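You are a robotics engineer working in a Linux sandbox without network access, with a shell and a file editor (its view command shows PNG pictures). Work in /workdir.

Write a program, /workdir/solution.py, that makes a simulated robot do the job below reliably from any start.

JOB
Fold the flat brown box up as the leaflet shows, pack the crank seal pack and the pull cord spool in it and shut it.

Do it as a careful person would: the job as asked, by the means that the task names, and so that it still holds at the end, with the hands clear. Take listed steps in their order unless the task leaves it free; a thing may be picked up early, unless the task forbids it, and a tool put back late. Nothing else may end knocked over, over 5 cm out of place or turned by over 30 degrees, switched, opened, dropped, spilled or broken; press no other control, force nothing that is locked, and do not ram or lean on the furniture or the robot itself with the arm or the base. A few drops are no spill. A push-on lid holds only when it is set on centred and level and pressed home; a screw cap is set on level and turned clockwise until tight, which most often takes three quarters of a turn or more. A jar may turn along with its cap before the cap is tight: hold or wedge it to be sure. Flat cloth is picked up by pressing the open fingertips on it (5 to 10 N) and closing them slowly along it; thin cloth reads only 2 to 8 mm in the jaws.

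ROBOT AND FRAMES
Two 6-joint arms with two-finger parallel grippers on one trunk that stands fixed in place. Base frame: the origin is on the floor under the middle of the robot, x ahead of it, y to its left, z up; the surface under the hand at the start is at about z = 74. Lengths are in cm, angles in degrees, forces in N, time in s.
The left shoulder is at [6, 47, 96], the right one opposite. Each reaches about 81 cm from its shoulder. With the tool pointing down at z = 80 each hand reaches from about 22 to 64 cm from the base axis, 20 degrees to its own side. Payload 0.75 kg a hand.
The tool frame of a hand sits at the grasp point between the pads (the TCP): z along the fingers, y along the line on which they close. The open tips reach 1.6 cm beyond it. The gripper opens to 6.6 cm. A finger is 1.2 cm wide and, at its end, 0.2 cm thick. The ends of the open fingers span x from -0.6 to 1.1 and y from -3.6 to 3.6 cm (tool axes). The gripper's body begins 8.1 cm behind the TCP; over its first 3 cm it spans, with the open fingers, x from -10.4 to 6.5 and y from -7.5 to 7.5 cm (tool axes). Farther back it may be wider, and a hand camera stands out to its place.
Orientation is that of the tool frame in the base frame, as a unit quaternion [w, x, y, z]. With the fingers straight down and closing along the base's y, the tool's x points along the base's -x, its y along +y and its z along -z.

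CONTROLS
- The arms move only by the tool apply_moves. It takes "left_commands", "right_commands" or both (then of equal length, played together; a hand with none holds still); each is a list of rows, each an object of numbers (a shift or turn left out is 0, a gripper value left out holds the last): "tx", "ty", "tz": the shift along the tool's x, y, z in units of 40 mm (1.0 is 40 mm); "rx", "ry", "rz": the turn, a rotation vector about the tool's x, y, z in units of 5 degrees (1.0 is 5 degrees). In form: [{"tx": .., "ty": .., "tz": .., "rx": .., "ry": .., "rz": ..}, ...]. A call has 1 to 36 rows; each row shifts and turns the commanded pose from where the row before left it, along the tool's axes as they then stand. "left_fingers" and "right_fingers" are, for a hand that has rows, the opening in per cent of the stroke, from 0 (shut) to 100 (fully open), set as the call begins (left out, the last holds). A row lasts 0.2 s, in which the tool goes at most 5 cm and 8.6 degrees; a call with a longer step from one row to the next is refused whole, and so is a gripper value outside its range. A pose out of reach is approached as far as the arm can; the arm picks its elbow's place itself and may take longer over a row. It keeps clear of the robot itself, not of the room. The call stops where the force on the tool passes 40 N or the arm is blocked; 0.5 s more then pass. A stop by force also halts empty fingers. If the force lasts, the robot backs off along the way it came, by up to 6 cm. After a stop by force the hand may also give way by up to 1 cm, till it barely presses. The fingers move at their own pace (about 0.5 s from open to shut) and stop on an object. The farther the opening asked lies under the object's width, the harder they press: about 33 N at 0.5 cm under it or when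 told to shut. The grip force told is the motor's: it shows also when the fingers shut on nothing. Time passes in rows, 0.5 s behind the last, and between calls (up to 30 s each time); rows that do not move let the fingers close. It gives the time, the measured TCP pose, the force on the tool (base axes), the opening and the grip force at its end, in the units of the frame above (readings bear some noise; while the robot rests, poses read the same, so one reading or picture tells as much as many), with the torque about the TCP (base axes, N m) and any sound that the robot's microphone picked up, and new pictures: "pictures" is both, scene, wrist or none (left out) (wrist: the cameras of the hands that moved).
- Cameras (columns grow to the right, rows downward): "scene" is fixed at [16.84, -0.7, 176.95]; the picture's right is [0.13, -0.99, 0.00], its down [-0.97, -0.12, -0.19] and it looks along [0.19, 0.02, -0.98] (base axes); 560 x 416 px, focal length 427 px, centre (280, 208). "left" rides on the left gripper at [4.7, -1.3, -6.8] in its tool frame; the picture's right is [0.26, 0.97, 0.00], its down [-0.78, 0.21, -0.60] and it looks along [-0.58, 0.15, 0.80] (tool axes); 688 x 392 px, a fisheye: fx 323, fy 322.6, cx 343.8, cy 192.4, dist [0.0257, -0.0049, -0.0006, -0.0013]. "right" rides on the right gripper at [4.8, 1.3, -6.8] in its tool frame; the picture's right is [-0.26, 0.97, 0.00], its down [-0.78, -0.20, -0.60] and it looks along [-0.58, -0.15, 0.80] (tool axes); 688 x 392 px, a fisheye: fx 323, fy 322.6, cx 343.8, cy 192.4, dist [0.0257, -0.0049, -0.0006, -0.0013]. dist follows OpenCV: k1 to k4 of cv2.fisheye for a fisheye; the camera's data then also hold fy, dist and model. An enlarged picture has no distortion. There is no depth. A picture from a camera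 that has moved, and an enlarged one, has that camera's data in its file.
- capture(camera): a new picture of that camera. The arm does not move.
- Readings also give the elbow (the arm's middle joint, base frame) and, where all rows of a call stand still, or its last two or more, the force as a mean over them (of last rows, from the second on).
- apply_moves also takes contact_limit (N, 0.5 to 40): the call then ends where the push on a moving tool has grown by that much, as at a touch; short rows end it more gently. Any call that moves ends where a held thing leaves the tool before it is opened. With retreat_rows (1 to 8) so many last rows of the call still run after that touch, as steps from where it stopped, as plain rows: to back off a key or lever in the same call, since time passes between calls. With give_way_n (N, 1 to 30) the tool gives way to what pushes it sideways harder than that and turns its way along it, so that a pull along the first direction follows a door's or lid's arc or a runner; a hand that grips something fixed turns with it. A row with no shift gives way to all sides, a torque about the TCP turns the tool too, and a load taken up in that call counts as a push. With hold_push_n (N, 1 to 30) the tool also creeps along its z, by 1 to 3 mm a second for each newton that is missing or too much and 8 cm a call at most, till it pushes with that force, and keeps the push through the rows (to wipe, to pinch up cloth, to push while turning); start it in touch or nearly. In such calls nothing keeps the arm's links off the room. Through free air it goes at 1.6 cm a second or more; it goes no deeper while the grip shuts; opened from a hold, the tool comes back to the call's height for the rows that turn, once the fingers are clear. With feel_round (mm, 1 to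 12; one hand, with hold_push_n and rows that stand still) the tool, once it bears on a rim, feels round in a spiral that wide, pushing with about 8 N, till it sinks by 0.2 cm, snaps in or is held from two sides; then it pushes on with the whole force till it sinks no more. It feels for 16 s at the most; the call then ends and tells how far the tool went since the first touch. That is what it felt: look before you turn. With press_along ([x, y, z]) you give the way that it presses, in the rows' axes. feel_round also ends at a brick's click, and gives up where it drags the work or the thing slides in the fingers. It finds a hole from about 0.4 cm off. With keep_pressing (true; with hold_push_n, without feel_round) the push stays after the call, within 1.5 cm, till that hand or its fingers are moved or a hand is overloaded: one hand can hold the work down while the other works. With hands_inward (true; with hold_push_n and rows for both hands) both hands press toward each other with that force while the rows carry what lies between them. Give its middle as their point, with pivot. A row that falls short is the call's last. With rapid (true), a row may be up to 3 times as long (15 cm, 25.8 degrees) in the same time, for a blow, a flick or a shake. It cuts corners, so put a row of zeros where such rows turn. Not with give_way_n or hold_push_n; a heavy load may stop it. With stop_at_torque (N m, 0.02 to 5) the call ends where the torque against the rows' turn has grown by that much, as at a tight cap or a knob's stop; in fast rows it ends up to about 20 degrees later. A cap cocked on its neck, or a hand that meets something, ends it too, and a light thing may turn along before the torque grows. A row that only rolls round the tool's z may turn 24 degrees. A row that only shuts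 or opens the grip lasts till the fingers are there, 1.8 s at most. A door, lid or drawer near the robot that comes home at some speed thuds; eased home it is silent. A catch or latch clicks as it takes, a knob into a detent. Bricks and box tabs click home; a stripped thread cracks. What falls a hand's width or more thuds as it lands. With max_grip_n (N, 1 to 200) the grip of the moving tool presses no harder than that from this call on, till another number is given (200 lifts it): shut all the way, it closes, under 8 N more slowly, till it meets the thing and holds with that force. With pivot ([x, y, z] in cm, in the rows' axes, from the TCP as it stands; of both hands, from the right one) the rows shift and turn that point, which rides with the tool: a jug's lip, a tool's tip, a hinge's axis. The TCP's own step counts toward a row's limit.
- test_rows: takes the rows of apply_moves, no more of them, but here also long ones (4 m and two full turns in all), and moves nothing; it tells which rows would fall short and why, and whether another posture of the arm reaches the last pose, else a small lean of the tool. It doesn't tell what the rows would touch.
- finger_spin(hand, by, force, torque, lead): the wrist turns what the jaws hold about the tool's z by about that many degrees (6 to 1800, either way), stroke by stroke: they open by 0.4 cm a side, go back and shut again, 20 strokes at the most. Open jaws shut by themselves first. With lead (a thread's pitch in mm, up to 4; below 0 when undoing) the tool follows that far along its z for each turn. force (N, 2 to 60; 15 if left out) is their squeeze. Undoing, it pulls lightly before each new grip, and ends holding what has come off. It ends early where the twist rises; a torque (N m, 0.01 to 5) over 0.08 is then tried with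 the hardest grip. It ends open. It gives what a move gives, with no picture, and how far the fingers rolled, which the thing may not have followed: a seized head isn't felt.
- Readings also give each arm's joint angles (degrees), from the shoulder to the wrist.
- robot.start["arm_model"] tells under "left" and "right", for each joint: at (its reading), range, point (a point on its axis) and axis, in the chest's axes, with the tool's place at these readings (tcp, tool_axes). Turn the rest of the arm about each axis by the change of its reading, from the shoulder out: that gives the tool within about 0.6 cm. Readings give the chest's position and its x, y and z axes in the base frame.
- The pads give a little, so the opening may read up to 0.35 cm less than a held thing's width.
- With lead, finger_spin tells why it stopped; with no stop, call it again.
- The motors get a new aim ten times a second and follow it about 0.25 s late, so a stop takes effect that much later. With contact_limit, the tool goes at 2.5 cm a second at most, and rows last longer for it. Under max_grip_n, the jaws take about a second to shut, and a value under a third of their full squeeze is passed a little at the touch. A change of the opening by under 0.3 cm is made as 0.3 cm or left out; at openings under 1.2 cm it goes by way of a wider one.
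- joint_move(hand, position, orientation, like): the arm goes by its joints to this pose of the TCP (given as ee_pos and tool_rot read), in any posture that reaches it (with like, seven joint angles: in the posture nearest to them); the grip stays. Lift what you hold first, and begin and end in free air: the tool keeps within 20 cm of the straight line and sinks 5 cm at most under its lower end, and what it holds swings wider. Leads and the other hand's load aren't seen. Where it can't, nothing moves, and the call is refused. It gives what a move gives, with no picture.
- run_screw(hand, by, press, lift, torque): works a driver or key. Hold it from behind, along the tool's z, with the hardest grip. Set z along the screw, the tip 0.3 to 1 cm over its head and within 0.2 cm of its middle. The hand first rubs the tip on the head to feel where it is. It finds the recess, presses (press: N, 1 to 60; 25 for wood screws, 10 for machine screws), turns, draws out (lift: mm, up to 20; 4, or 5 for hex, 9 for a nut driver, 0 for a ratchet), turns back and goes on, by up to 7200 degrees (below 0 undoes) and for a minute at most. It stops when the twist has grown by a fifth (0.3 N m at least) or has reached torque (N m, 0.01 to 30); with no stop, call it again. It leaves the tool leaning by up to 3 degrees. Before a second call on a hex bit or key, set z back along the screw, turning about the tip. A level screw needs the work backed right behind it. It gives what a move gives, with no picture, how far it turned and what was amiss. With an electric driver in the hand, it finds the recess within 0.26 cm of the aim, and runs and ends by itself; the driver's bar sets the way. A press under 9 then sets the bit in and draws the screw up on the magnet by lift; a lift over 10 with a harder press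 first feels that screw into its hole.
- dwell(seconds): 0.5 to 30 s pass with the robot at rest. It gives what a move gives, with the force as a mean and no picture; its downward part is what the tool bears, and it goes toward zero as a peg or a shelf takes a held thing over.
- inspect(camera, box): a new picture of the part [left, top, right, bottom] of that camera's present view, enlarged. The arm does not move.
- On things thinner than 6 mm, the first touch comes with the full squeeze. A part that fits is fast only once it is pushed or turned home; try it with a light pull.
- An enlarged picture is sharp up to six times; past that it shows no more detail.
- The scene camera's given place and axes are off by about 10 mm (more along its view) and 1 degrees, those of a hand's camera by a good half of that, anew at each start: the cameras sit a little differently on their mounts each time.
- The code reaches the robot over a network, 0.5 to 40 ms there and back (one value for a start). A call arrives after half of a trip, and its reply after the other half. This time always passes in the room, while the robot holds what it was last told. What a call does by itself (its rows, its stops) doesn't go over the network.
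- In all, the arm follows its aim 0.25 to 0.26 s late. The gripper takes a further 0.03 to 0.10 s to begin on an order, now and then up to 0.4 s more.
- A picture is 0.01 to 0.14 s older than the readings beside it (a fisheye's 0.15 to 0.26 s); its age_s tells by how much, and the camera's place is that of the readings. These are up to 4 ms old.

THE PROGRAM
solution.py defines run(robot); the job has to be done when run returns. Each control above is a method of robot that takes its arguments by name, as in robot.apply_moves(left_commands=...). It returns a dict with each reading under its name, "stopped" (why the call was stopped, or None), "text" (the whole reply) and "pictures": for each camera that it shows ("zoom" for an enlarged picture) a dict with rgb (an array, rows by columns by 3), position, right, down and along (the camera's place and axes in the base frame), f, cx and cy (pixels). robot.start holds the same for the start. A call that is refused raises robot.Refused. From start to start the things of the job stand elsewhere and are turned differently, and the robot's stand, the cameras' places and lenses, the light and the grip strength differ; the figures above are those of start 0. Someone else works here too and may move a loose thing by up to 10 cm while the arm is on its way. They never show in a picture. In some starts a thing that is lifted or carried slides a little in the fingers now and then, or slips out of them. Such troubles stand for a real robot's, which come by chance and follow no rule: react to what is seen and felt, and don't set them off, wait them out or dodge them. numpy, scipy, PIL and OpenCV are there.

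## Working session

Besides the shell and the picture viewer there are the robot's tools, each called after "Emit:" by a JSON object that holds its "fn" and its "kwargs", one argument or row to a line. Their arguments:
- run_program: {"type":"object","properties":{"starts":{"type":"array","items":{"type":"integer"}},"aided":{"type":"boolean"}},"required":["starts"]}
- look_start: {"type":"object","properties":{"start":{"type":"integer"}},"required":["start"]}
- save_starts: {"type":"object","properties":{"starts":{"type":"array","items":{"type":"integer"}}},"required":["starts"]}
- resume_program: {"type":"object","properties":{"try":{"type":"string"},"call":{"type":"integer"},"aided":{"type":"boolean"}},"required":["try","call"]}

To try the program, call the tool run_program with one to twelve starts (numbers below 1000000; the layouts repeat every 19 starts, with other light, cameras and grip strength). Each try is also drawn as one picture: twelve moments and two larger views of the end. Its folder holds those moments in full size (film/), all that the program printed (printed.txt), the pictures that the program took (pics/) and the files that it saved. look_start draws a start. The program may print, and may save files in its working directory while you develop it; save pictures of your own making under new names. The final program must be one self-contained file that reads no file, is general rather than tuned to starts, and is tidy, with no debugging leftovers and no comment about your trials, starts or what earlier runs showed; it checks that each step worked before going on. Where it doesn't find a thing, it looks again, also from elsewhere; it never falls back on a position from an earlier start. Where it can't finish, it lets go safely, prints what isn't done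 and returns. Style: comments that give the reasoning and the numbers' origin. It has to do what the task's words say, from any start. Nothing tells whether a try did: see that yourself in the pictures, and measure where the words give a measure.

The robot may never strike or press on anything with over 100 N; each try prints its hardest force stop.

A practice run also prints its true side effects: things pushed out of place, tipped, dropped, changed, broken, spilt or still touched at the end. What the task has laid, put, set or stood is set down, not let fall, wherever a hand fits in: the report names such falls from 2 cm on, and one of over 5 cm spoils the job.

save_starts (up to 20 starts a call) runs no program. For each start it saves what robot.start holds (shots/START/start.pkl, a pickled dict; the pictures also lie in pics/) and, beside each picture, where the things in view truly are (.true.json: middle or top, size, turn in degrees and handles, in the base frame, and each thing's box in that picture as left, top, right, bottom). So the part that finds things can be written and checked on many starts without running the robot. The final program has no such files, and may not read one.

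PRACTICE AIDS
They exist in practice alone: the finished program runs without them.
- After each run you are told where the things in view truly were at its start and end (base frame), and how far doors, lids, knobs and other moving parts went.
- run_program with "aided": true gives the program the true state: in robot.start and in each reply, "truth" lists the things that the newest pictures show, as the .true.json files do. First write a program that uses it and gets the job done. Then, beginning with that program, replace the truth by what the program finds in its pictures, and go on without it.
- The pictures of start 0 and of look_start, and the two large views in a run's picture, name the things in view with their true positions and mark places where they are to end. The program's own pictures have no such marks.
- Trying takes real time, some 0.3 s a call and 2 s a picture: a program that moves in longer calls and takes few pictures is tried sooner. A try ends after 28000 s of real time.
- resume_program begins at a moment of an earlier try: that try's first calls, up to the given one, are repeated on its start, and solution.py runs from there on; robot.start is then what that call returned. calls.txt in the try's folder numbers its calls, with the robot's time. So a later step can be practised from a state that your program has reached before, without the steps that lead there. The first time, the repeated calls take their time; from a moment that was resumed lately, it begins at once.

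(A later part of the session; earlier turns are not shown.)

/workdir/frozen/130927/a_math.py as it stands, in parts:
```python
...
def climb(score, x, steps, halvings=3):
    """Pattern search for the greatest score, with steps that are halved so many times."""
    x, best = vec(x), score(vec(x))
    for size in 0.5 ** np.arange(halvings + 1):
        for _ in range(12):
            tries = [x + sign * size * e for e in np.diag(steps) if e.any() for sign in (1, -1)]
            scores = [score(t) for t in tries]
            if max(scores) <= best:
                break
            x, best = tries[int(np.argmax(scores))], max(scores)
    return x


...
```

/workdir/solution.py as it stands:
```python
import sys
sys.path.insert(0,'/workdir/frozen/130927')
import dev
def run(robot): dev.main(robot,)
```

```bash
cd /workdir && cat src/j_eyes.py src/k_move.py
```

```text
from i_plan import *  #dev


# ---------------------------------------------------------------- looking

# Points to look at when searching the table; each picture takes in some 25 cm round its point.
SEARCH_POINTS = ((36, 10), (34, -18), (50, -15), (34, 32), (48, 12), (34, -38))


class Eyes:
    """Keeps track of the box and the two things, and looks from elsewhere when they don't show."""

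    def __init__(self, rig):
        self.rig, self.scene, self.room = rig, rig.scene, rig.room
        self.first = {c: View(c, rig.robot.start["pictures"][c], rig.arms.get(c)) for c in (*HANDS, "scene")}

    def tour(self, *points):
        """Views of the table: by the fixed camera with the hands aside, then by the hands' cameras."""
        self.rig.clear_away()
        yield self.rig.views("scene")
        for x, y in (*points, *SEARCH_POINTS):
            hand = "left" if y > 8 else "right"
            self.rig.retire(OTHER[hand])
            if self.go_to_view((hand, q) for q in self.rig.viewpoints(hand, vec(x, y, TABLE), 32)):
                yield self.rig.views("scene", hand)

    def go_to_view(self, options):
        """Take the first of some viewpoints (hand, motor angles) to which there is a way; returns its hand."""
        for hand, q in itertools.islice(options, 4):
            with contextlib.suppress(Trouble):
                self.rig.travel(hand, q)
                return hand

    def survey(self):
        """Find everything, and measure the arms' errors on the flat blank."""
        rig, room, shots = self.rig, self.room, []
        unmounted = [hand for hand in HANDS if not self.scene.learn_mount(self.first[hand])]
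        room.leaflet = find_leaflet(rig.shots([self.first["scene"]]))
        for views in self.tour():
            shots += rig.shots(views)
            room.table, place = find_table(shots), find_blank(shots)
            if room.table and place is not None:
                self.scene.state[PLACE] = place
                if self.recognise(views, WIDE_REACHES):
                    break
        else:
            raise Trouble("the flat box is nowhere to be seen")
        seen = views + [view for hand in HANDS for view in self.calibrate(hand, hand in unmounted)]
        rig.clear_away()
        seen += rig.views("scene")
        room.table = find_table(rig.shots(seen))
        leaflet = find_leaflet(rig.shots(seen[-1:]))
        room.leaflet = room.leaflet if leaflet is None else leaflet
        for name in CORNERS:
            self.find(name, seen[-1:])

    def calibrate(self, hand, unmounted):
        """Five pictures of the blank, each from where it tells most, bring a hand's error under 2 mm."""
        self.rig.retire(OTHER[hand])
        targets = placed(self.scene.place[None], vec((0, -12, 0), (0, 3, 0), (0, 20, 0)))[0]
        options, good = self.promises([hand], targets), []
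        for _ in range(8):
            known = np.linalg.inv(self.scene.cov)
            options.sort(key=lambda option: -np.linalg.slogdet(known + option[1])[1])
            if self.go_to_view(where for where, _ in options):
                views = self.rig.views(hand)
                unmounted = unmounted and not self.scene.learn_mount(views[0])
                good += views * self.recognise(views, WIDE_REACHES)
            options = options[1:]
            if len(good) == 5:
                break
        if len(good) < 3:
            raise Trouble(f"the {hand} hand's camera does not make out the box")
        return good

    def promises(self, hands, targets):
        """Viewpoints (hand, motor angles) on these targets, each with the information that it should give."""
        found, state = [], self.scene.state
        for hand, target in itertools.product(hands, targets):
            for q in self.rig.viewpoints(hand, target):
                view = copy.copy(self.first[hand])
                view.q, picture = q, view.picture
                outline = silhouette(picture, view.box_pose(state), self.scene.angles)
                # Only what stands out against the table counts, and not what the black fingers hide.
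                behind = picture.on_plane(outline[2], TABLE, view.world_pose(state))
                clear = ((outside_by(self.room.table, behind) < 0) & (self.room.leaflet_gaps(behind) > 0)
                         & (picture.sample(picture.light, outline[2]) > 110))
                found.append(((hand, q), self.scene.evidence(view, state, [part[clear] for part in outline], 0.5)[0]))
        return found

    def recognise(self, views, reaches=REACHES):
        """Bring the box's place and creases up to date; False if these pictures don't show it."""
        scene, known = self.scene, self.scene.cov.copy()
        backdrops = [self.room.backdrop(*shot) for shot in self.rig.shots(views)]
        # The box is sought as expected, then as moved by someone, at last with other creases too.
        for surprise in range(3):
            if surprise == 1:
                scene.unsettle(8, 25)
            if surprise == 2:
                scene.loosen(15, CREASES)
            state, cov, fitting = scene.fit(views, reaches, scene.search(views, backdrops, surprise > 0))
            misfit = scene.misfit(views, backdrops, state)
            dev_seen(self, views, state, cov, surprise, fitting, misfit)  #dev
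            if fitting >= 25 and misfit < 0.04:
                scene.adopt(state)
                scene.cov = cov
                return True
        scene.cov = known
        return False

    def look(self, *hands):
        """Look at the box with the fixed camera and these hands'; True if all is where it was thought to be."""
        before, things = self.scene.place.copy(), dict(self.room.things)
        self.scene.unsettle(0.35, 1)
        views = self.rig.views("scene", *hands)
        if not self.recognise(views):
            if not any(self.recognise(views) for views in self.tour(before[:2])):
                raise Trouble("the box cannot be made out")
            return False
        for name, old in things.items():
            new = self.spot(name, views[:1], 0.45)
            if new is not None and apart(new, old, 10) > 1.5:
                self.room.things[name] = new
        if apart(self.scene.place, before) > 1.3:
            self.rig.let_go()
            return False
        return all(self.room.things[name] is old for name, old in things.items())

    def measure(self, creases, within):
        """Look at creases from up to three better viewpoints, till they are known to within so many degrees."""
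        for _ in range(3):
            worst = max(creases, key=self.scene.doubt)
            if self.scene.doubt(worst) <= within:
                return
            self.rig.clear_away()
            target = placed(self.scene.place[None], panel_middle(self.scene.angles, worst)[None])[0]
            known, i = np.linalg.inv(self.scene.cov), INDEX[worst]
            options = sorted(self.promises(HANDS, target), key=lambda option: np.linalg.inv(known + option[1])[i, i])
            hand = self.go_to_view(where for where, _ in options)
            if hand:
                self.recognise(self.rig.views("scene", hand))

    def floor(self, place):
        """How far over the table a thing lies at this place: it may be on card."""
        p, R = on_table(self.scene.place)
        gaps = card_gaps((vec(*place[:2], TABLE + CARD)[None] - p) @ R, self.scene.angles)
        return CARD if min(gaps.values()) < 0.2 else 0.0

    def spot(self, name, views, share=0.25):
        """Where these views show a thing, with its turn taken as near as can be to the last; or None."""
        old = self.room.things.get(name)
        found = find_thing(name, self.rig.shots(views), self.room.table, 0 if old is None else self.floor(old))
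        dev_spotted(self, name, views, found)  #dev
        if found and found[1] > share:
            place = found[0]
            if old is not None:
                place[2] = old[2] + (name == PACK) * ((place[2] - old[2] + 90) % 180 - 90)
            return place

    def find(self, name, views):
        """Find a thing in these views, else all over the table. True if the first views showed it."""
        points = [place[:2] for place in (self.room.things.get(name), self.scene.place) if place is not None]
        for attempt in itertools.chain([views], self.tour(*points)):
            place = self.spot(name, attempt)
            if place is not None:
                self.room.things[name] = place
                return attempt is views
        raise Trouble(f"the {name} is nowhere to be seen")
from j_eyes import *  #dev


# ---------------------------------------------------------------- sliding and carrying

def glide(*places):
    """Places along straight lines through the given ones, about 0.7 cm or 2 degrees apart."""
    legs = [np.linspace(a, b, int(apart(a, b) / 0.7) + 2)[1:] for a, b in zip(places, places[1:])]
    return np.vstack([places[0], *legs])


class Porter:
    """Slides the box and carries the two things."""

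    def __init__(self, rig, eyes, planner):
        self.rig, self.eyes, self.planner = rig, eyes, planner
        self.scene, self.room = rig.scene, rig.room

    def handles(self):
        """Ways to take hold of the box so as to slide it, each with one act for every hand used."""
        angles, handles = self.scene.angles, []
        for lean, s, hand, flip in itertools.product((0, 22), (1, -1), HANDS, (1, -1)):
            if angles["side" + mark(s)] > 80:
                act = grip_side(hand, angles, s, lean, flip)
                balls = act.balls(hand)
                gaps = card_gaps(balls[:, :3], angles)
                if all((gap - balls[:, 3]).min() > 0.5 for panel, gap in gaps.items() if panel != "side" + mark(s)):
                    handles.append([act])
        if max(angles["front"], angles["top"], angles["back"], angles["flap"]) < 5:
            # Fingertips hold flat card better than the table does; two of them also turn it.
            for (left, right), (u, v) in itertools.product(((19, -4), (11, -11), (4, -17)), ((0, 15), (15, 30), (-12, 20))):
                handles.append([hold("left", (0, left), (u, -v, 0), 7), hold("right", (0, right), (u, v, 0), 7)])
        return handles

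    def choose_slide(self, target):
        """The handle and the way that get nearest to the target, and the things that lie in that way."""
        place, options = self.scene.place.copy(), []
        middle = (place + target) / 2
        corners = ([], [(*place[:2], target[2])], [(*target[:2], place[2])], [(*middle[:2], place[2]), (*middle[:2], target[2])])
        handles = self.handles()
        for corner in corners:
            way = glide(place, *map(vec, corner), target)
            # What is tight already where the box lies may stay so, but must not get tighter.
            card, card_loose = (m - np.minimum(m[..., :1] - 0.1, 0) for m in self.planner.card_margins(self.scene.angles, way))
            for number, acts in enumerate(handles):
                margins, loose = zip((np.where(card < 0, -1, 9), card_loose), *(self.planner.act_margins(act, way) for act in acts))
                margins, loose = np.min(margins, 0), np.min(loose, 0)
                count = np.r_[margins < 0, True].argmax()
                if count > 1:
                    blocking = [name for name, m in zip(self.room.things, loose) if m[:count].min() < 0]
                    cost = (0.4 * apart(way[count - 1], target) + 0.3 * strain(margins[:count].min()) + 0.005 * count
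                            + PARKING_COST * len(blocking) + 0.5 * len(acts) + 0.005 * number)
                    options.append((cost, acts, way[:count], blocking))
        return min(options, key=lambda option: option[0])[1:] if options else (None, [place], [])

    def slide(self, target, later):
        """Slide the box toward a target; False if it can't be brought nearer. `later` are the places after that."""
        rig = self.rig
        acts, way, blocking = self.choose_slide(target)
        log("SLIDE", self.scene.place, "->", target, way[-1], len(way), acts and [(a.hand, a.poses(a.hand)[-1][0][0]) for a in acts], blocking)  #dev
        if apart(way[-1], target) > max(apart(way[0], target) - 2, 0.1):
            return False
        if blocking:
            self.park(blocking[0], [*way[::4], *later])
            return True
        rig.let_go()
        for act in acts:
            rig.approach(act, way[0])
        if not self.eyes.look(*(act.hand for act in acts)):
            return True
        way += np.linspace(1, 0, len(way))[:, None] * (self.scene.place - way[0])
        stations = {}
        for act in acts:
            rig.perform(act, way[0])
            poses, pushes = zip(*(in_room(place, act.last)[0] for place in way))
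            # Dragged card takes about 2.5 N along the way; a gripped box next to nothing.
            stations[act.hand] = [(pose, push + 2.5 * push.any() * unit(pose[0] - before[0] + 1e-6))
                                  for before, pose, push in zip(poses, poses[1:], pushes[1:])]
        arrived = rig.move(5, stations)
        self.scene.unsettle(1, 3, way[-1] if arrived else None)
        if not arrived:
            raise Trouble("sliding the box was stopped")
        rig.move(1, {act.hand: [(stations[act.hand][-1][0], np.zeros(3))] for act in acts},
                 fingers={act.hand: act.starts[act.hand][1] for act in acts}, wait=2)
        rig.move(1.5, {act.hand: in_room(way[-1], act.starts[act.hand][0]) for act in acts})
        self.eyes.look(*(act.hand for act in acts))
        return True

    def choose_carry(self, name, goals):
        """The hand, its tilt and the stations that take a thing to one of the goals (x, y, yaw, cost)."""
        start, options = self.room.things[name], []
        grips = start[2] + vec(0, 180) if name == PACK else np.arange(0, 360, 30)
        ends = np.array([((*start[:2], yaw), (x, y, yaw + (turn + flip - yaw + 180) % 360 - 180))
                         for x, y, turn, _ in goals for yaw in grips for flip in (0, 180)])
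        costs = np.repeat(goals[:, 3], 2 * len(grips)) + 0.003 * np.abs(ends[:, 1, 2] - ends[:, 0, 2])
        ways = np.linspace(ends[:, 0], ends[:, 1], 26, axis=1)
        for hand, tilt in itertools.product(HANDS, (0, 15, -15, 30, -30)):
            poses = [(above_thing(tilt, z)[0], OPEN) for z in (0.4, CARRY_HIGH + 1)]
            margins = self.planner.reach(hand, poses, ways.reshape(-1, 3)).reshape(len(ways), -1).min(1)
            options += [(cost, hand, tilt, way) for cost, way in zip(costs + strain(margins) + 0.01 * abs(tilt), ways) if cost < np.inf]
        card = placed(self.scene.place[None], np.vstack(folded(COVERS, self.scene.angles)))[0]
        standing = np.vstack([card[card[:, 2] > TABLE + 1.5], (999, 0, 0)])
        for _, hand, tilt, way in sorted(options, key=lambda option: option[0])[:150]:
            heights = np.interp(cdist(way[:, :2], standing[:, :2]).min(1), (8, 14), (CARRY_HIGH, CARRY_LOW))
            stations = [in_room(place, above_thing(tilt, z))[0] for place, z in zip(way, heights)]
            ends = [in_room(way[i], above_thing(tilt, z))[0] for i in (0, -1) for z in (1.3, CARRY_HIGH)]
            angles = [self.rig.arms[hand].ik(pose) - self.rig.arms[hand].errors[:6] for pose, _ in ends + stations[::3]]
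            if self.rig.clearance(hand, angles, OPEN, name).min() > 0.6:
                return hand, tilt, way, stations
        return None

    def carry(self, name, goals):
        """Take a thing to one of the goals and look where it has come to lie; False if no hand can."""
        rig, eyes = self.rig, self.eyes
        rig.let_go()
        for _ in range(5):
            choice = self.choose_carry(name, goals)
            if choice is None:
                return False
            hand, tilt, way, stations = choice
            log("CARRY", name, hand, tilt, way[0], way[-1])  #dev
            planned = self.room.things[name]
            take = pick_up(hand, tilt, eyes.floor(way[0]))
            rig.retire(OTHER[hand])
            rig.approach(take, way[0])
            # Someone may have moved it meanwhile.
            if eyes.find(name, rig.views("scene", hand)) and apart(self.room.things[name], planned, 8) < 0.8:
                break
        else:
            raise Trouble(f"the {name} does not stay where it is seen")
        start = way[0] + self.room.things[name] - planned
        rig.perform(take, start)
        try:
            box = self.scene.place.copy()
            if not rig.move(2, {hand: stations}):
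                raise Trouble(f"carrying the {name} was stopped ({rig.reply['stopped']})")
            if eyes.recognise(rig.views("scene")) and apart(self.scene.place, box) > 1:
                raise Trouble("the box has been moved")
            self.put_down(name, hand, tilt, way[-1])
        except Trouble as trouble:
            print("Trouble:", trouble)
            log("TROUBLE", trouble)  #dev
            if ONE_THING[0] < rig.arms[hand].opening < ONE_THING[1]:
                # It is still in the hand, so it goes back to where it lay.
                p, R = rig.arms[hand].true_pose()
                above = vec(p[0], p[1], TABLE + CARRY_HIGH + 1.6), R
                rig.move(1.5, {hand: [(above, np.zeros(3)), *in_room(start, above_thing(tilt, CARRY_HIGH))]})
                self.put_down(name, hand, tilt, start)
            else:
                rig.back_off(hand, OPEN)
        eyes.find(name, rig.views("scene", hand))
        return True

    def put_down(self, name, hand, tilt, place):
        self.room.things[name] = place
        self.rig.perform(set_down(hand, tilt, self.eyes.floor(place)), place)

    def park(self, name, places):
        """Set a thing down where the blank leaves it alone at all of these places and between them."""
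        size = np.linalg.norm(CORNERS[name][:, :2], axis=1).max()
        spots = grid(np.arange(24, 60, 2.5), np.arange(-46, 10, 2.5), [TABLE])
        free = [-outside_by(self.room.table, spots) - 1.5, self.room.leaflet_gaps(spots) - 3,
                *(thing_gaps(*thing, spots) - 3 for thing in self.room.things.items() if thing[0] != name)]
        # The right hand has to fetch it again, and points straight down to about 62 cm from its shoulder.
        spots = spots[(np.min(free, 0) > size) & (cdist(spots[:, :2], self.rig.arms["right"].shoulder[None, :2])[:, 0] < 62)]
        flat = np.vstack(COVERS)[::2]
        now, later = (cdist(spots, placed(some, flat).reshape(-1, 3)).min(1) - size
                      for some in (self.scene.place[None], glide(self.scene.place, *places)[::5]))
        # Fingers work up to 5 cm outside the blank's edge.
        costs = 0.4 * np.maximum(5 - later, 0) + 0.02 * np.linalg.norm(spots[:, :2] - self.room.things[name][:2], axis=1)
        best = [i for i in np.argsort(costs) if now[i] > 1][:8]
        self.planner.parked.append(name)
        if not best or not self.carry(name, np.array([(*spots[i, :2], turn, costs[i]) for i in best for turn in (0, 60, 120)])):
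            raise Trouble(f"the {name} is in the way and cannot be moved aside")
```

```bash
cd /workdir && cat src/l_job.py src/dev.py dev/mk.sh dev/build.py; ps aux | grep dry | head; head -c 1500 /tmp/dry_all.txt; wc /tmp/dry_all.txt
```

```text
from k_move import *  #dev


# ---------------------------------------------------------------- the job

class Job:
    def __init__(self, robot):
        self.rig = Rig(robot)
        self.scene, self.room = self.rig.scene, self.rig.room
        self.eyes, self.planner = Eyes(self.rig), Planner(self.rig)
        self.porter = Porter(self.rig, self.eyes, self.planner)
        self.todo = all_steps()

    def begin(self):
        self.eyes.survey()
        # The leaflet leaves it free which side goes up first.
        orders = self.todo, self.todo[2:4] + self.todo[:2] + self.todo[4:]
        self.todo = min(orders, key=lambda steps: self.planner.plan(steps, self.scene.angles, self.scene.place)[0])

    def work(self):
        while self.todo:
            step = self.todo[0]
            checkpoint(self)  #dev
            (self.pack if step.name in CORNERS else self.fold)(step)
            self.todo.pop(0)

    def attempt(self, action, *arguments):
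        """Do something that may go wrong. If it does, the hands let go and the answer is None."""
        try:
            return action(*arguments) or True
        except (Trouble, self.rig.robot.Refused) as trouble:
            print("Trouble:", trouble)
            log("TROUBLE", trouble)  #dev
            self.rig.free_hands()

    def arrange(self, step):
        """Slide the box and move things aside till a step can be done; returns its ways and their costs."""
        planner, slides = self.planner, 0
        for _ in range(14):
            place, angles = self.scene.place.copy(), self.scene.angles
            cost, places, aside = planner.plan(self.todo, angles, place)
            weighed = planner.weigh(step, angles, place[None])
            costs = planner.without(weighed, [step.name])[:, 0]
            log("PLAN", round(cost, 2), places[0], aside, costs)  #dev
            # A slide that ended near its target, or the third one, has done enough if the step is in reach.
            if costs.min() < np.inf and (places[0] is place and not aside or slides and apart(places[0], place) < 2 or slides > 2):
                return weighed[0], costs
            if cost == np.inf:
                break
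            if aside:
                self.porter.park(aside[0], places)
            elif (planner.without(planner.weigh(step, angles, places[0][None]), [step.name]).min() < np.inf
                  and self.porter.slide(places[0], places)):
                slides += 1
            else:
                planner.rule_out(step, places[0])
        raise Trouble(f"no place found for the box from which to {step.title}")

    def press(self, held):
        """Hold the box down in the given way, or let it go; False if things weren't where they were thought to be."""
        rig = self.rig
        if held is not rig.holding:
            rig.let_go()
            if held:
                rig.approach(held, self.scene.place)
                if not self.eyes.look(held.hand):
                    return False
                rig.holding = held
                rig.perform(held, self.scene.place)
        return True

    def set_up(self, step, failures):
        """Bring the box and the hands to a step's start. Returns the number of the way chosen and its act."""
        for _ in range(5):
            ways, costs = self.arrange(step)
            number = int(np.argmin([cost + 0.4 * failures.count(i) for i, cost in enumerate(costs)]))
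            held, act = ways[number]
            log("WAY", number, act.hand, costs[number])  #dev
            failures.append(number)
            if self.press(held):
                self.rig.approach(act, self.scene.place)
                if self.eyes.look(*act.starts):
                    return step.ways(self.scene.angles)[number][1]
            failures.pop()
        raise Trouble("the box does not stay where it is seen")

    def gain(self, step, changes=()):
        return step.gain({**self.scene.angles, "clicks": self.rig.clicks, **dict(changes)})

    def fold(self, step):
        """Do a step of the leaflet, measure what came of it, and do it again till that is enough."""
        scene, tried = self.scene, []
        for _ in range(step.tries):
            if self.gain(step) >= step.wanted:
                return
            act = self.attempt(self.set_up, step, tried)
            if not act:
                self.eyes.look()
                continue
            before = scene.angles
            went = self.attempt(self.rig.perform, act, scene.place)
            felt = went and step.within is None and self.gain(step, step.result) >= step.wanted
            scene.loosen(0.7, [crease for crease, angle in before.items() if angle > 5])
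            scene.unsettle(0.6, 1.5)
            for crease, angle in step.result.items():
                change = angle - before[crease]
                if went and (felt or step.within):
                    scene.expect(crease, angle, 2 if felt else max(6, abs(change) / 2.5))
                else:
                    scene.expect(crease, angle - change / 2, max(6, abs(change) / 2))
            self.eyes.look(*act.starts)
            self.eyes.measure(step.creases, step.within or 8)
            log("RESULT", step.name, went, round(self.gain(step), 1))  #dev
        if self.gain(step) < step.least:
            raise Trouble(f"failed to {step.name}")

    def put_in(self, step):
        self.rig.let_go()
        self.eyes.look()
        self.arrange(step)
        name, place = step.name, self.scene.place
        u, v, turn = SPOTS_IN_BOX[name]
        if not self.porter.carry(name, vec(*placed(place[None], vec(u, v, 0)[None])[0, 0, :2], place[2] + turn, 0)[None]):
            # Out of one hand's reach of both the thing and the box: it changes hands on the table.
            self.porter.park(name, [place])

    def pack(self, step):
        """Put a thing in the box, and again if it is not then seen on its spot."""
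        name = step.name
        for tries_left in reversed(range(step.tries)):
            self.attempt(self.put_in, step)
            p, R = compose(invert(on_table(self.scene.place)), on_table(self.room.things[name]))
            u, v, turn = SPOTS_IN_BOX[name]
            skew = (name == PACK) * abs(sind(atan2d(R[1, 0], R[0, 0]) - turn))
            corners = p + CORNERS[name] @ R.T
            log("PACKED", name, p, skew)  #dev
            # Within 1 cm of its spot it leaves room for the other thing; at the least it must clear the wings and the flap.
            clear = (np.abs(corners[:, 0]) < 7.6).all() and (np.abs(corners[:, 1] - 0.5) < 6.4).all()
            if clear and (norm(p[:2] - (u, v)) + 5 * skew < 1.2 or not tries_left or name == SPOOL):
                del self.room.things[name]
                return
        raise Trouble(f"failed to pack the {name}")


def run(robot):
    job = Job(robot)
    if job.attempt(job.begin):
        job.attempt(job.work)
    job.attempt(job.rig.clear_away)
    if job.todo:
        print("Not done:", "; ".join(step.title for step in job.todo))
    else:
        print("The box is folded, packed and shut.")
"""development hooks: logging, truth, checkpoints"""
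import numpy as np,pickle,json,builtins,cv2,os,time,traceback
np.set_printoptions(precision=2,suppress=True,linewidth=250)
def log(*a):
    with open('log.txt','a') as f: print(*a,file=f)
builtins.log=log
NAMES={'front wall':'front','wall top':'top','inner wall':'inner','back wall':'back','lid wing':'wing','lid flap':'flap'}
class Proxy:
    def __init__(s,robot,n0=0):
        s._r=robot; s.start=robot.start; s.Refused=robot.Refused; s.n=n0; s.T={}; s.A={}; s.fresh=set(); s.t=robot.start.get('time_s',0); s.note(robot.start)
    def note(s,r):
        s.t=r.get('time_s',s.t)
        for t in r.get('truth') or []:
            s.T[t['name']]=t
            if 'now' in t and t['name'].startswith('flat'):
                n=t['name'][15:]; m='+' if n.startswith('right') else '-' if n.startswith('left') else ''
                n=n.replace('right ','').replace('left ',''); n=NAMES.get(n,n)+m; s.A[n]=t['now']; s.fresh.add(n)
    def place(s,name='flat brown box'):
        t=s.T.get(name); return None if t is None else np.array([*t['centre'][:2],t['yaw']])
    def __getattr__(s,k):
        f=getattr(s._r,k)
        def call(**kw):
            s.n+=1; r=f(**kw); s.note(r); return r
        return call
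def short(n): return n.replace('front ear','fe').replace('back ear','be')
def trace(rig,paths):
    from f_rig import compose,invert,on_table,TIP
    r=rig.reply; ex=[l[:200] for l in r['text'].split('\n') if not l.startswith(('left_','right_','time_s','chest','left joints','right joints','stops so','truth'))and l.strip()]
    s='#%d t%.0f n%d'%(rig.robot.n,r['time_s'],len(next(iter(paths.values()))))
    for h in paths:
        a=rig.arms[h]; B=invert(on_table(rig.scene.place)); p,R=compose(B,a.true_pose(a.goal)); g=p+R@TIP
        s+=f' {h[0].upper()}{g} e{rig.tip(h)-g} F{np.round(B[1]@a.force).astype(int)} o{a.opening:.1f}'
    rb=rig.robot; old=getattr(rb,'oldA',{}) if 'oldA' in rb.__dict__ else {}
    ch={short(k):v for k,v in rb.A.items() if abs(v-old.get(k,0))>1}
    if ch: s+=' '+' '.join('%s=%.0f'%kv for kv in ch.items()); rb.oldA={**old,**{k:v for k,v in rb.A.items() if short(k) in ch}}
    P=rb.place()
    if P is not None and ('oldP' not in rb.__dict__ or np.abs((P-rb.oldP)/(1,1,4)).max()>.29): s+=' box%s'%P; rb.oldP=P
    log(s,*ex)
builtins.trace=trace
def overlay(v,state,name=None):
    from f_rig import silhouette,match_silhouette,nudge,CREASES,ANGLES
    pose=nudge(v.box_pose(state),v.slack); A=dict(zip(CREASES,state[ANGLES])); im=(255*(v.picture.rgb/255).clip(0,1)**.75).astype('u1')
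    for x in silhouette(v.picture,pose,A)[2]: cv2.circle(im,tuple(np.int32(np.round(x))),1,(255,0,0),-1)
    for x in match_silhouette(v.picture,pose,A,2)[2]: cv2.circle(im,tuple(np.int32(np.round(x))),1,(0,255,0),-1)
    if name: os.makedirs('ov',exist_ok=True); cv2.imwrite('ov/'+name+'.jpg',im[...,::-1])
    return im
def dev_seen(eyes,views,state,cov,surprise,fitting,misfit):
    from f_rig import PLACE,ANGLES,CREASES,INDEX
    rb=eyes.rig.robot; P=rb.place(); sd=np.sqrt(np.diag(cov))
    s='SEEN #%d %s s%d fit%d mis%.3f %s'%(rb.n,'+'.join(v.camera[0].upper() for v in views),surprise,fitting,misfit,state[PLACE])
    if P is not None: s+=' d%s'%(state[PLACE]-P)
    for c in CREASES:
        a=state[INDEX[c]]; t=rb.A.get(c); was=eyes.scene.doubt(c)
        if was>2.9 or abs(a-eyes.scene.state[INDEX[c]])>1.5 or (t is not None and abs(a-t)>2.5): s+=' %s %.1f~%.1f'%(short(c),a,sd[INDEX[c]])+('(%.1f)'%t if t is not None else '')
    log(s,'cpu%.0f'%time.process_time())
    for v in views: overlay(v,state,'%04d_%d%s'%(rb.n,surprise,v.camera))
builtins.dev_seen=dev_seen
def dev_spotted(eyes,name,views,found):
    P=eyes.rig.robot.place(name); old=eyes.room.things.get(name)
    if len(views)>1 or old is None or found and found[1]>.45 and np.linalg.norm((found[0]-old)[:2])>1:
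        log('SPOT #%d'%eyes.rig.robot.n,name[-5:],'+'.join(v.camera[0].upper() for v in views),found and (found[0],round(float(found[1]),2)),P)
builtins.dev_spotted=dev_spotted
def checkpoint(job):
    rig=job.rig; rb=rig.robot; os.makedirs('cp',exist_ok=True)
    d=dict(state=job.scene.state,cov=job.scene.cov,arms={h:a.__dict__ for h,a in rig.arms.items()},room=job.room.__dict__,clicks=rig.clicks,holding=rig.holding,todo=[s.name for s in job.todo],parked=job.planner.parked,n=rb.n,T=rb.T,A=rb.A)
    pickle.dump(d,open('cp/%d.pkl'%rb.n,'wb'))
    log('\nSTEP',job.todo[0].name,'call',rb.n,'t%.0f'%rb.t,'cpu%.0f'%time.process_time(),{short(k):round(v) for k,v in rb.A.items() if abs(v)>1})
builtins.checkpoint=checkpoint
def resume(robot,run,call):
    from l_job import Job,all_steps
    d=pickle.load(open(f'/workdir/runs/{run}/cp/{call}.pkl','rb')); rb=Proxy(robot,call); now=rb.start
    rb.start=pickle.load(open(f'/workdir/runs/{run}/start.pkl','rb')); pickle.dump(rb.start,open('start.pkl','wb'))
    job=Job(rb); rig=job.rig; rb.T={**d['T'],**rb.T}; rb.A={**d['A'],**rb.A}
    for h,a in rig.arms.items(): a.__dict__.update(d['arms'][h])
    job.scene.adopt(d['state']); job.scene.cov=d['cov']; job.room.__dict__.update(d['room']); rig.clicks=d['clicks']; rig.holding=d['holding']; job.planner.parked=d['parked']
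    S={s.name:s for s in all_steps()}; job.todo=[S[n] for n in d['todo']]; return job
def main(robot,run=None,call=None,steps=None):
    import l_job
    try:
        if run is None:
            pickle.dump({k:v for k,v in robot.start.items()},open('start.pkl','wb')); rb=Proxy(robot)
            if steps is None: return l_job.run(rb)
            job=l_job.Job(rb); job.attempt(job.begin)
        else: job=resume(robot,run,call)
        stop=len(job.todo)-(99 if steps is None else steps); real=checkpoint
        def cp(j):
            real(j)
            if len(j.todo)<=stop: raise SystemExit
        builtins.checkpoint=cp
        try: job.attempt(job.work); job.attempt(job.rig.clear_away); print('left',len(job.todo))
        except SystemExit: pass
    except Exception:
        log(traceback.format_exc()); print(traceback.format_exc()[-600:])
    finally: log('END cpu%.0f'%time.process_time())
# usage: mk.sh "args of dev.main"   -> dev solution.py working on a frozen copy of src
n=$(date +%H%M%S); mkdir -p /workdir/frozen; rm -rf /workdir/frozen/$n; cp -r /workdir/src /workdir/frozen/$n
cat > /workdir/solution.py <<F
import sys
sys.path.insert(0,'/workdir/frozen/$n')
import dev
def run(robot): dev.main(robot,$1)
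F
"""concatenate src into the final one-file program"""
import glob,re,sys
parts=[]
for f in sorted(glob.glob('/workdir/src/[a-z]_*.py')):
    parts.append(''.join(l for l in open(f) if not l.rstrip().endswith('#dev')).strip('\n'))
text=open('/workdir/src/head.txt').read()+'\n\n\n'.join(parts)+'\n'
open(sys.argv[1] if len(sys.argv)>1 else '/workdir/solution.py','w').write(text); print(len(text.splitlines()),'lines')
agent     6772  0.0  0.0   4320  2628 ?        S    13:12   0:00 grep dry
== 0 [31.1 10.9 -3. ] [array([  32.3,  -23.6, -144. ]), array([  52.4,  -24.4, -159. ])]
  SLIDE [31.1 10.9 -3. ] -> [ 38.   4. -30.] [ 38.   4. -30.] 20 [('left', array([ 0.41, 19.41,  1.85])), ('right', array([ 0.41, -4.41,  1.85]))] []
  SLIDE [ 38.   4. -30.] -> [38.   4.   7.5] [38.   4.   7.5] 19 [('left', array([-8.87,  1.59,  6.5 ]))] []
  SLIDE [38.   4.   7.5] -> [35.   0.  -7.5] [35.   0.  -7.5] 12 [('left', array([-8.87,  1.59,  6.5 ]))] []
  CARRY crank seal pack right 0 [ 32.3 -23.6  36. ] [32.67  0.71 82.5 ]
  CARRY pull cord spool right -15 [ 52.4 -24.4 180. ] [ 38.89  -0.31 172.5 ]
   left 0 calls 241 t 590 pics 124 cpu 22
== 2 [44.1 25.6 21. ] [array([28.1, -4.4, 32. ]), array([52.5, -3.3, 89. ])]
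Trouble: no place found for the box from which to lift the far side
Trouble: no place found for the box from which to lift the far side
Trouble: no place found for the box from which to lift the far side
Trouble: no place found for the box from which to lift the far side
Trouble: no place found for the box from which to lift the far side
Trouble: no place found for the box from which to lift the far side
Trouble: no place found for the box from which to lift the far side
  CARRY crank seal pack right 15 [28.1 -4.4 32. ] [ 59. -21.  60.]
  SLIDE [44.1 25.6 21. ] -> [36.5 14.   7.5] [44.1 25.6 21. ] 1 None []
  SLIDE [44.1 25.6 21. ] -> [33.5 14.  22.5] [44.1 25.6 21. ] 1 None []
  SLIDE [44.1 25.6 21. ] -> [33.5 16.   7.5] [44.1 25.6 21. ] 1 None []
  SLIDE [44.1 25  165  2691 12655 /tmp/dry_all.txt
```

```bash
cd /workdir && sed -i 's/if max(scores) <= best:/if max(scores, default=best) <= best:/' src/a_math.py && for s in 1 3 9; do echo "== $s"; cut -c1-220 runs/049_start$s/log.txt | grep -v '^  ' | head -40; done; ls runs/049_start1/ov
```

```text
== 1
#1 t3 n9 L[29.59 36.   32.4 ] e[ 0.07 -0.09 -0.15] F[ 4 -2  3] o6.6 box[32.  11.5  2. ]
#2 t4 n4 R[ 29.59 -36.    32.4 ] e[ 0.18  0.04 -0.1 ] F[5 2 3] o6.6
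SEEN #4 S s0 fit171 mis0.000 [31.39 12.47  1.85] d[-0.61  0.97 -0.15] cpu1
#5 t16 n27 L[ 9.9   2.61 12.66] e[ 0.12 -0.18 -0.06] F[-7  7 -1] o6.6
SEEN #7 L s0 fit112 mis0.001 [32.59 12.06  2.36] d[0.59 0.56 0.36] cpu6
#8 t24 n31 L[-8.39 12.54 11.3 ] e[-0.21 -0.22  0.16] F[ 4 -2 -3] o6.6
SEEN #10 L s0 fit122 mis0.001 [32.69 11.85  2.5 ] d[0.69 0.35 0.5 ] cpu6
#11 t30 n20 L[-10.45   3.67  12.91] e[-0.04 -0.11  0.24] F[ 0 -1  3] o6.6
SEEN #13 L s0 fit143 mis0.000 [32.59 11.93  2.46] d[0.59 0.43 0.46] cpu6
#14 t36 n18 L[ 7.09 29.18 10.51] e[-0.15 -0.32 -0.21] F[-7 -1  2] o6.6
SEEN #16 L s0 fit120 mis0.000 [32.61 12.    2.42] d[0.61 0.5  0.42] cpu7
#17 t44 n30 L[-1.98 -7.37 12.33] e[0.25 0.06 0.25] F[-3 12  1] o6.6
SEEN #19 L s0 fit104 mis0.003 [32.64 11.99  2.44] d[0.64 0.49 0.44] cpu7
#20 t51 n28 L[-1.31 24.95 32.38] e[-0.    0.07 -0.15] F[ 5 -3  3] o6.6
#21 t57 n21 R[  7.   -19.48  13.1 ] e[-0.07  0.05  0.09] F[-7 -6  0] o6.6
SEEN #23 R s0 fit121 mis0.000 [32.22 11.68  1.77] d[ 0.22  0.18 -0.23] cpu9
#24 t62 n13 R[ -8.05 -17.28  13.03] e[-0.07 -0.19 -0.08] F[ 2  7 -2] o6.6
Traceback (most recent call last):
ValueError: max() iterable argument is empty

END cpu9
== 3
#1 t3 n9 L[29.59 36.   32.4 ] e[ 0.   -0.15  0.04] F[ 5 -3  3] o6.6 box[30.8  4.  22. ]
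#2 t5 n5 R[ 29.59 -36.    32.4 ] e[ 0.24  0.11 -0.21] F[4 3 3] o6.6
SEEN #4 S s0 fit167 mis0.000 [31.17  5.74 22.69] d[0.37 1.74 0.69] cpu2
#5 t14 n10 L[11.06  7.88 11.26] e[0.02 0.14 0.08] F[-6  5  2] o6.6
SEEN #7 L s0 fit121 mis0.001 [30.93  4.38 22.25] d[0.13 0.38 0.25] cpu7
#8 t19 n19 L[-8.41 25.94 12.82] e[0.1  0.09 0.04] F[-1 -1  2] o6.6
SEEN #10 L s0 fit67 mis0.000 [30.91  3.89 22.4 ] d[ 0.11 -0.11  0.4 ] cpu7
#11 t28 n31 L[ -5.32 -11.26  14.37] e[ 0.01 -0.02  0.03] F[ 3 13 -1] o6.6
SEEN #13 L s0 fit100 mis0.001 [30.99  3.66 22.43] d[ 0.19 -0.34  0.43] cpu7
#14 t37 n42 L[-5.    8.11 15.17] e[ 0.02  0.11 -0.01] F[ 1 -6 -3] o6.6
#15 t38 n42 L[-0.94 15.25 12.47] e[-0.17 -0.05  0.09] F[ 2 -5 -3] o6.6
SEEN #17 L s0 fit97 mis0.002 [30.97  3.65 22.46] d[ 0.17 -0.35  0.46] cpu8
#18 t45 n24 L[10.27 24.51 13.64] e[-0.19  0.03 -0.19] F[-4  4 -1] o6.6
SEEN #20 L s0 fit106 mis0.004 [30.98  3.71 22.38] d[ 0.18 -0.29  0.38] cpu8
#21 t51 n22 L[10.44 29.68 32.63] e[ 0.19  0.08 -0.11] F[ 1  0 -4] o6.6
#22 t58 n15 R[  4.93 -21.72  13.03] e[-0.08  0.05  0.21] F[-12  -1  -2] o6.6
SEEN #24 R s0 fit133 mis0.001 [31.05  3.75 22.48] d[ 0.25 -0.25  0.48] cpu11
#25 t67 n39 R[ -3.02 -17.99  14.22] e[-0.03 -0.02 -0.05] F[ 5  1 -3] o6.6
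#26 t68 n39 R[ -6.18 -21.4   12.01] e[-0.08  0.02  0.1 ] F[ 5  0 -3] o6.6
Traceback (most recent call last):
ValueError: max() iterable argument is empty

END cpu12
== 9
#1 t4 n12 L[29.59 36.   32.4 ] e[ 0.07  0.13 -0.18] F[ 4 -2  2] o6.6 box[ 34.   -1.9 -17. ]
#2 t5 n3 R[ 29.59 -36.    32.4 ] e[ 0.17  0.15 -0.15] F[4 2 2] o6.6
SEEN #4 S s0 fit228 mis0.001 [ 33.01  -1.69 -17.61] d[-0.99  0.21 -0.61] cpu2
#5 t16 n27 L[ 9.16 22.8  11.93] e[-0.15 -0.42  0.04] F[-14   4  -1] o6.6
SEEN #7 L s0 fit159 mis0.001 [ 33.81  -1.73 -17.82] d[-0.19  0.17 -0.82] cpu5
#8 t23 n26 L[-10.58  22.54  11.32] e[ 0.21 -0.39  0.17] F[ 4 -4 -3] o6.6
SEEN #10 L s0 fit130 mis0.006 [ 33.71  -2.38 -17.48] d[-0.29 -0.48 -0.48] cpu6
#11 t29 n19 L[-10.37  -0.66  11.97] e[-0.07  0.03  0.22] F[-3  6  0] o6.6
SEEN #13 L s0 fit156 mis0.001 [ 33.69  -2.23 -17.46] d[-0.31 -0.33 -0.46] cpu6
#14 t33 n13 L[-3.16 30.02 10.58] e[-0.02 -0.33  0.1 ] F[ 7  1 -2] o6.6
SEEN #16 L s0 fit122 mis0.004 [ 33.67  -2.19 -17.44] d[-0.33 -0.29 -0.44] cpu6
#17 t40 n26 L[-5.07 29.17 10.87] e[-0.19 -0.38 -0.  ] F[ 5  2 -4] o6.6
SEEN #19 L s0 fit148 mis0.005 [ 33.66  -2.16 -17.45] d[-0.34 -0.26 -0.45] cpu7
#20 t48 n28 L[-14.77  35.14  32.33] e[-0.05  0.19 -0.24] F[ 1  0 -4] o6.6
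#21 t53 n12 R[ 11.76 -16.97  13.54] e[-0.07  0.22  0.08] F[-6 -5  0] o6.6
SEEN #23 R s0 fit178 mis0.001 [ 34.05  -1.94 -16.99] d[ 0.05 -0.04  0.01] cpu9
#24 t60 n28 R[-11.77 -17.08  13.86] e[ 0.32 -0.17 -0.11] F[-2  5 -1] o6.6
Traceback (most recent call last):
ValueError: max() iterable argument is empty

END cpu9
0004_0scene.jpg
0007_0left.jpg
0010_0left.jpg
0013_0left.jpg
0016_0left.jpg
0019_0left.jpg
0023_0right.jpg
```

```bash
cd /workdir && cat dev/dry.py; cat dev/lay.py | head -30
```

```text
"""dry run: perfect arms, no pictures.  dry.py [-v] [-p seed] layouts..."""
import sys,builtins,os,pickle,traceback
sys.path[:0]=['/workdir/src','/workdir/dev']
import dev,lay,l_job
from l_job import *
L=pickle.load(open('/workdir/dev/layouts0.pkl','rb'))
L[14]['table']=outline_planes(vec((18,-40),(75,-40),(75,60),(18,60)))
args=sys.argv[1:]; V='-v' in args; args=[a for a in args if a!='-v']
class RB:
    class Refused(Exception): pass
    def __init__(s,i): s.start=lay.start(i); s.n=0; s.t=0; s.k={}
    def apply_moves(s,**k):
        s.n+=1; s.k=k; s.t+=.5+.2*len(k.get('left_commands') or k['right_commands']); return {'time_s':s.t,'text':'','stopped':None}
def take(self,reply):
    self.reply=reply
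    for h,a in self.arms.items():
        a.q=a.goal.copy(); a.read_pose=a.fk(a.q)
        if h+'_fingers' in self.robot.k: a.opening=self.robot.k[h+'_fingers']*.066
Rig.take=take; Arm.learn_lag=lambda *a:None
real=Rig.perform
def perform(self,act,place):
    a=copy.copy(act); a.legs=[(s,p,o,{k:v for k,v in op.items() if k!='grip'}) for s,p,o,op in act.legs]; real(self,a,place)
    if any(op.get('max_grip_n')==13 for *_,op in act.legs): self.clicks+=2
Rig.perform=perform
def views(self,*c): self.robot.t+=.5; self.robot.pics+=len(c); return list(c)
RB.pics=0; Rig.views=views
def recognise(self,views,r=None):
    self.scene.cov=np.diag(np.minimum(np.diag(self.scene.cov),.01 if len(views)<2 or not '-m' in FL else 4)); return True
Eyes.recognise=recognise; Eyes.spot=lambda self,name,views,share=0: self.room.things[name]
FL=[a for a in args if a=='-m']; args=[a for a in args if a!='-m']
def tracer(rig,paths):
    n=len(next(iter(paths.values()))); w=[99,99,99]
    for i in range(0,n,2):
        B={h:arm_balls(a,paths[h][i][0] if h in paths else a.goal,a.opening) for h,a in rig.arms.items()}
        w[0]=min(w[0],ball_gaps(B['left'],B['right']).min())
        for h in paths:
            b=B[h]; w[1]=min(w[1],(rig.room.fixed_gaps(b[:,:3])-b[:,3]).min()); w[2]=min(w[2],(b[:,2]-b[:,3])[b[:,3]>0].min()-TABLE)
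    if w[0]<.7 or w[1]<.1 or w[2]<.5: out.append('  TIGHT %s hands %.1f fixed %.1f table %.1f %s'%(job.todo[0].name if job.todo else '',*w,list(paths)))
builtins.trace=tracer
def log(*a):
    if a[0] in('SLIDE','CARRY','TROUBLE') or V: out.append('  '+' '.join(map(str,a))[:200])
builtins.log=log; builtins.checkpoint=lambda j: V and out.append('STEP '+j.todo[0].name)
for a in args:
    i,*seed=map(int,a.split(':')); l=copy.deepcopy(L[i]); out=[]; t=time.process_time()
    job=Job(RB(i)); r=job.room; r.table,r.leaflet,r.things=l['table'],l['leaflet'],l['things']; job.scene.state[PLACE]=l['place']
    if seed:
        rng=np.random.default_rng(seed[0]*100+i)
        for _ in range(999):
            P=l['place']+np.r_[rng.uniform(-7,7,2),rng.uniform(-15,15)]; T={n:p+np.r_[rng.uniform(-7,7,2),rng.uniform(-60,60)] for n,p in l['things'].items()}; r.things=T
            m,lo=job.planner.card_margins(job.scene.angles,P[None])
            if m[0]>0 and lo.min()>-.5 and all(outside_by(r.table,p)<-5 and r.leaflet_gaps(vec(*p[:2],74))>6 and p[0]>24 for p in T.values()) and apart(*T.values(),1e9)>9: break
        job.scene.state[PLACE]=P
    print('==',a,job.scene.place,list(r.things.values()))
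    Eyes.survey=lambda self: self.rig.clear_away()
    try: job.begin(); job.work(); job.rig.clear_away()
    except Exception as e: out.append('FAIL '+(repr(e) if isinstance(e,Trouble) else traceback.format_exc()))
    print('\n'.join(out)); print('   left',len(job.todo),'calls',job.rig.robot.n,'t %.0f pics %d cpu %.0f'%(job.rig.robot.t,job.rig.robot.pics,time.process_time()-t),flush=True)
import json,glob,pickle,numpy as np
def truth(i):
    T={}
    for f in glob.glob(f'/workdir/shots/{i}/pics/*.true.json'):
        d=json.load(open(f)); d=d if isinstance(d,list) else d.get('things',d)
        for t in d: T[t['name']]=t
    return T
def start(i): return pickle.load(open(f'/workdir/shots/{i}/start.pkl','rb'))
if __name__=='__main__':
  for i in range(19):
    T=truth(i); s=start(i)
    if i==0: print({k:v for k,v in T.items() if k in('leaflet','crank seal pack','pull cord spool')})
    f=lambda n:(T[n]['centre'],T[n].get('yaw')) if n in T else None
    print(i,f('flat brown box'),'L',f('leaflet'),T.get('leaflet',{}).get('size'),'P',f('crank seal pack'),'S',f('pull cord spool'),np.round(s['left_ee_pos']),np.round(s['right_ee_pos']),[k for k in T if not k.startswith(('flat','leaf','crank','pull'))])
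```

```bash
cd /workdir && sh dev/mk.sh "steps=8" && cat solution.py
```

```text
import sys
sys.path.insert(0,'/workdir/frozen/131307')
import dev
def run(robot): dev.main(robot,steps=8)
```

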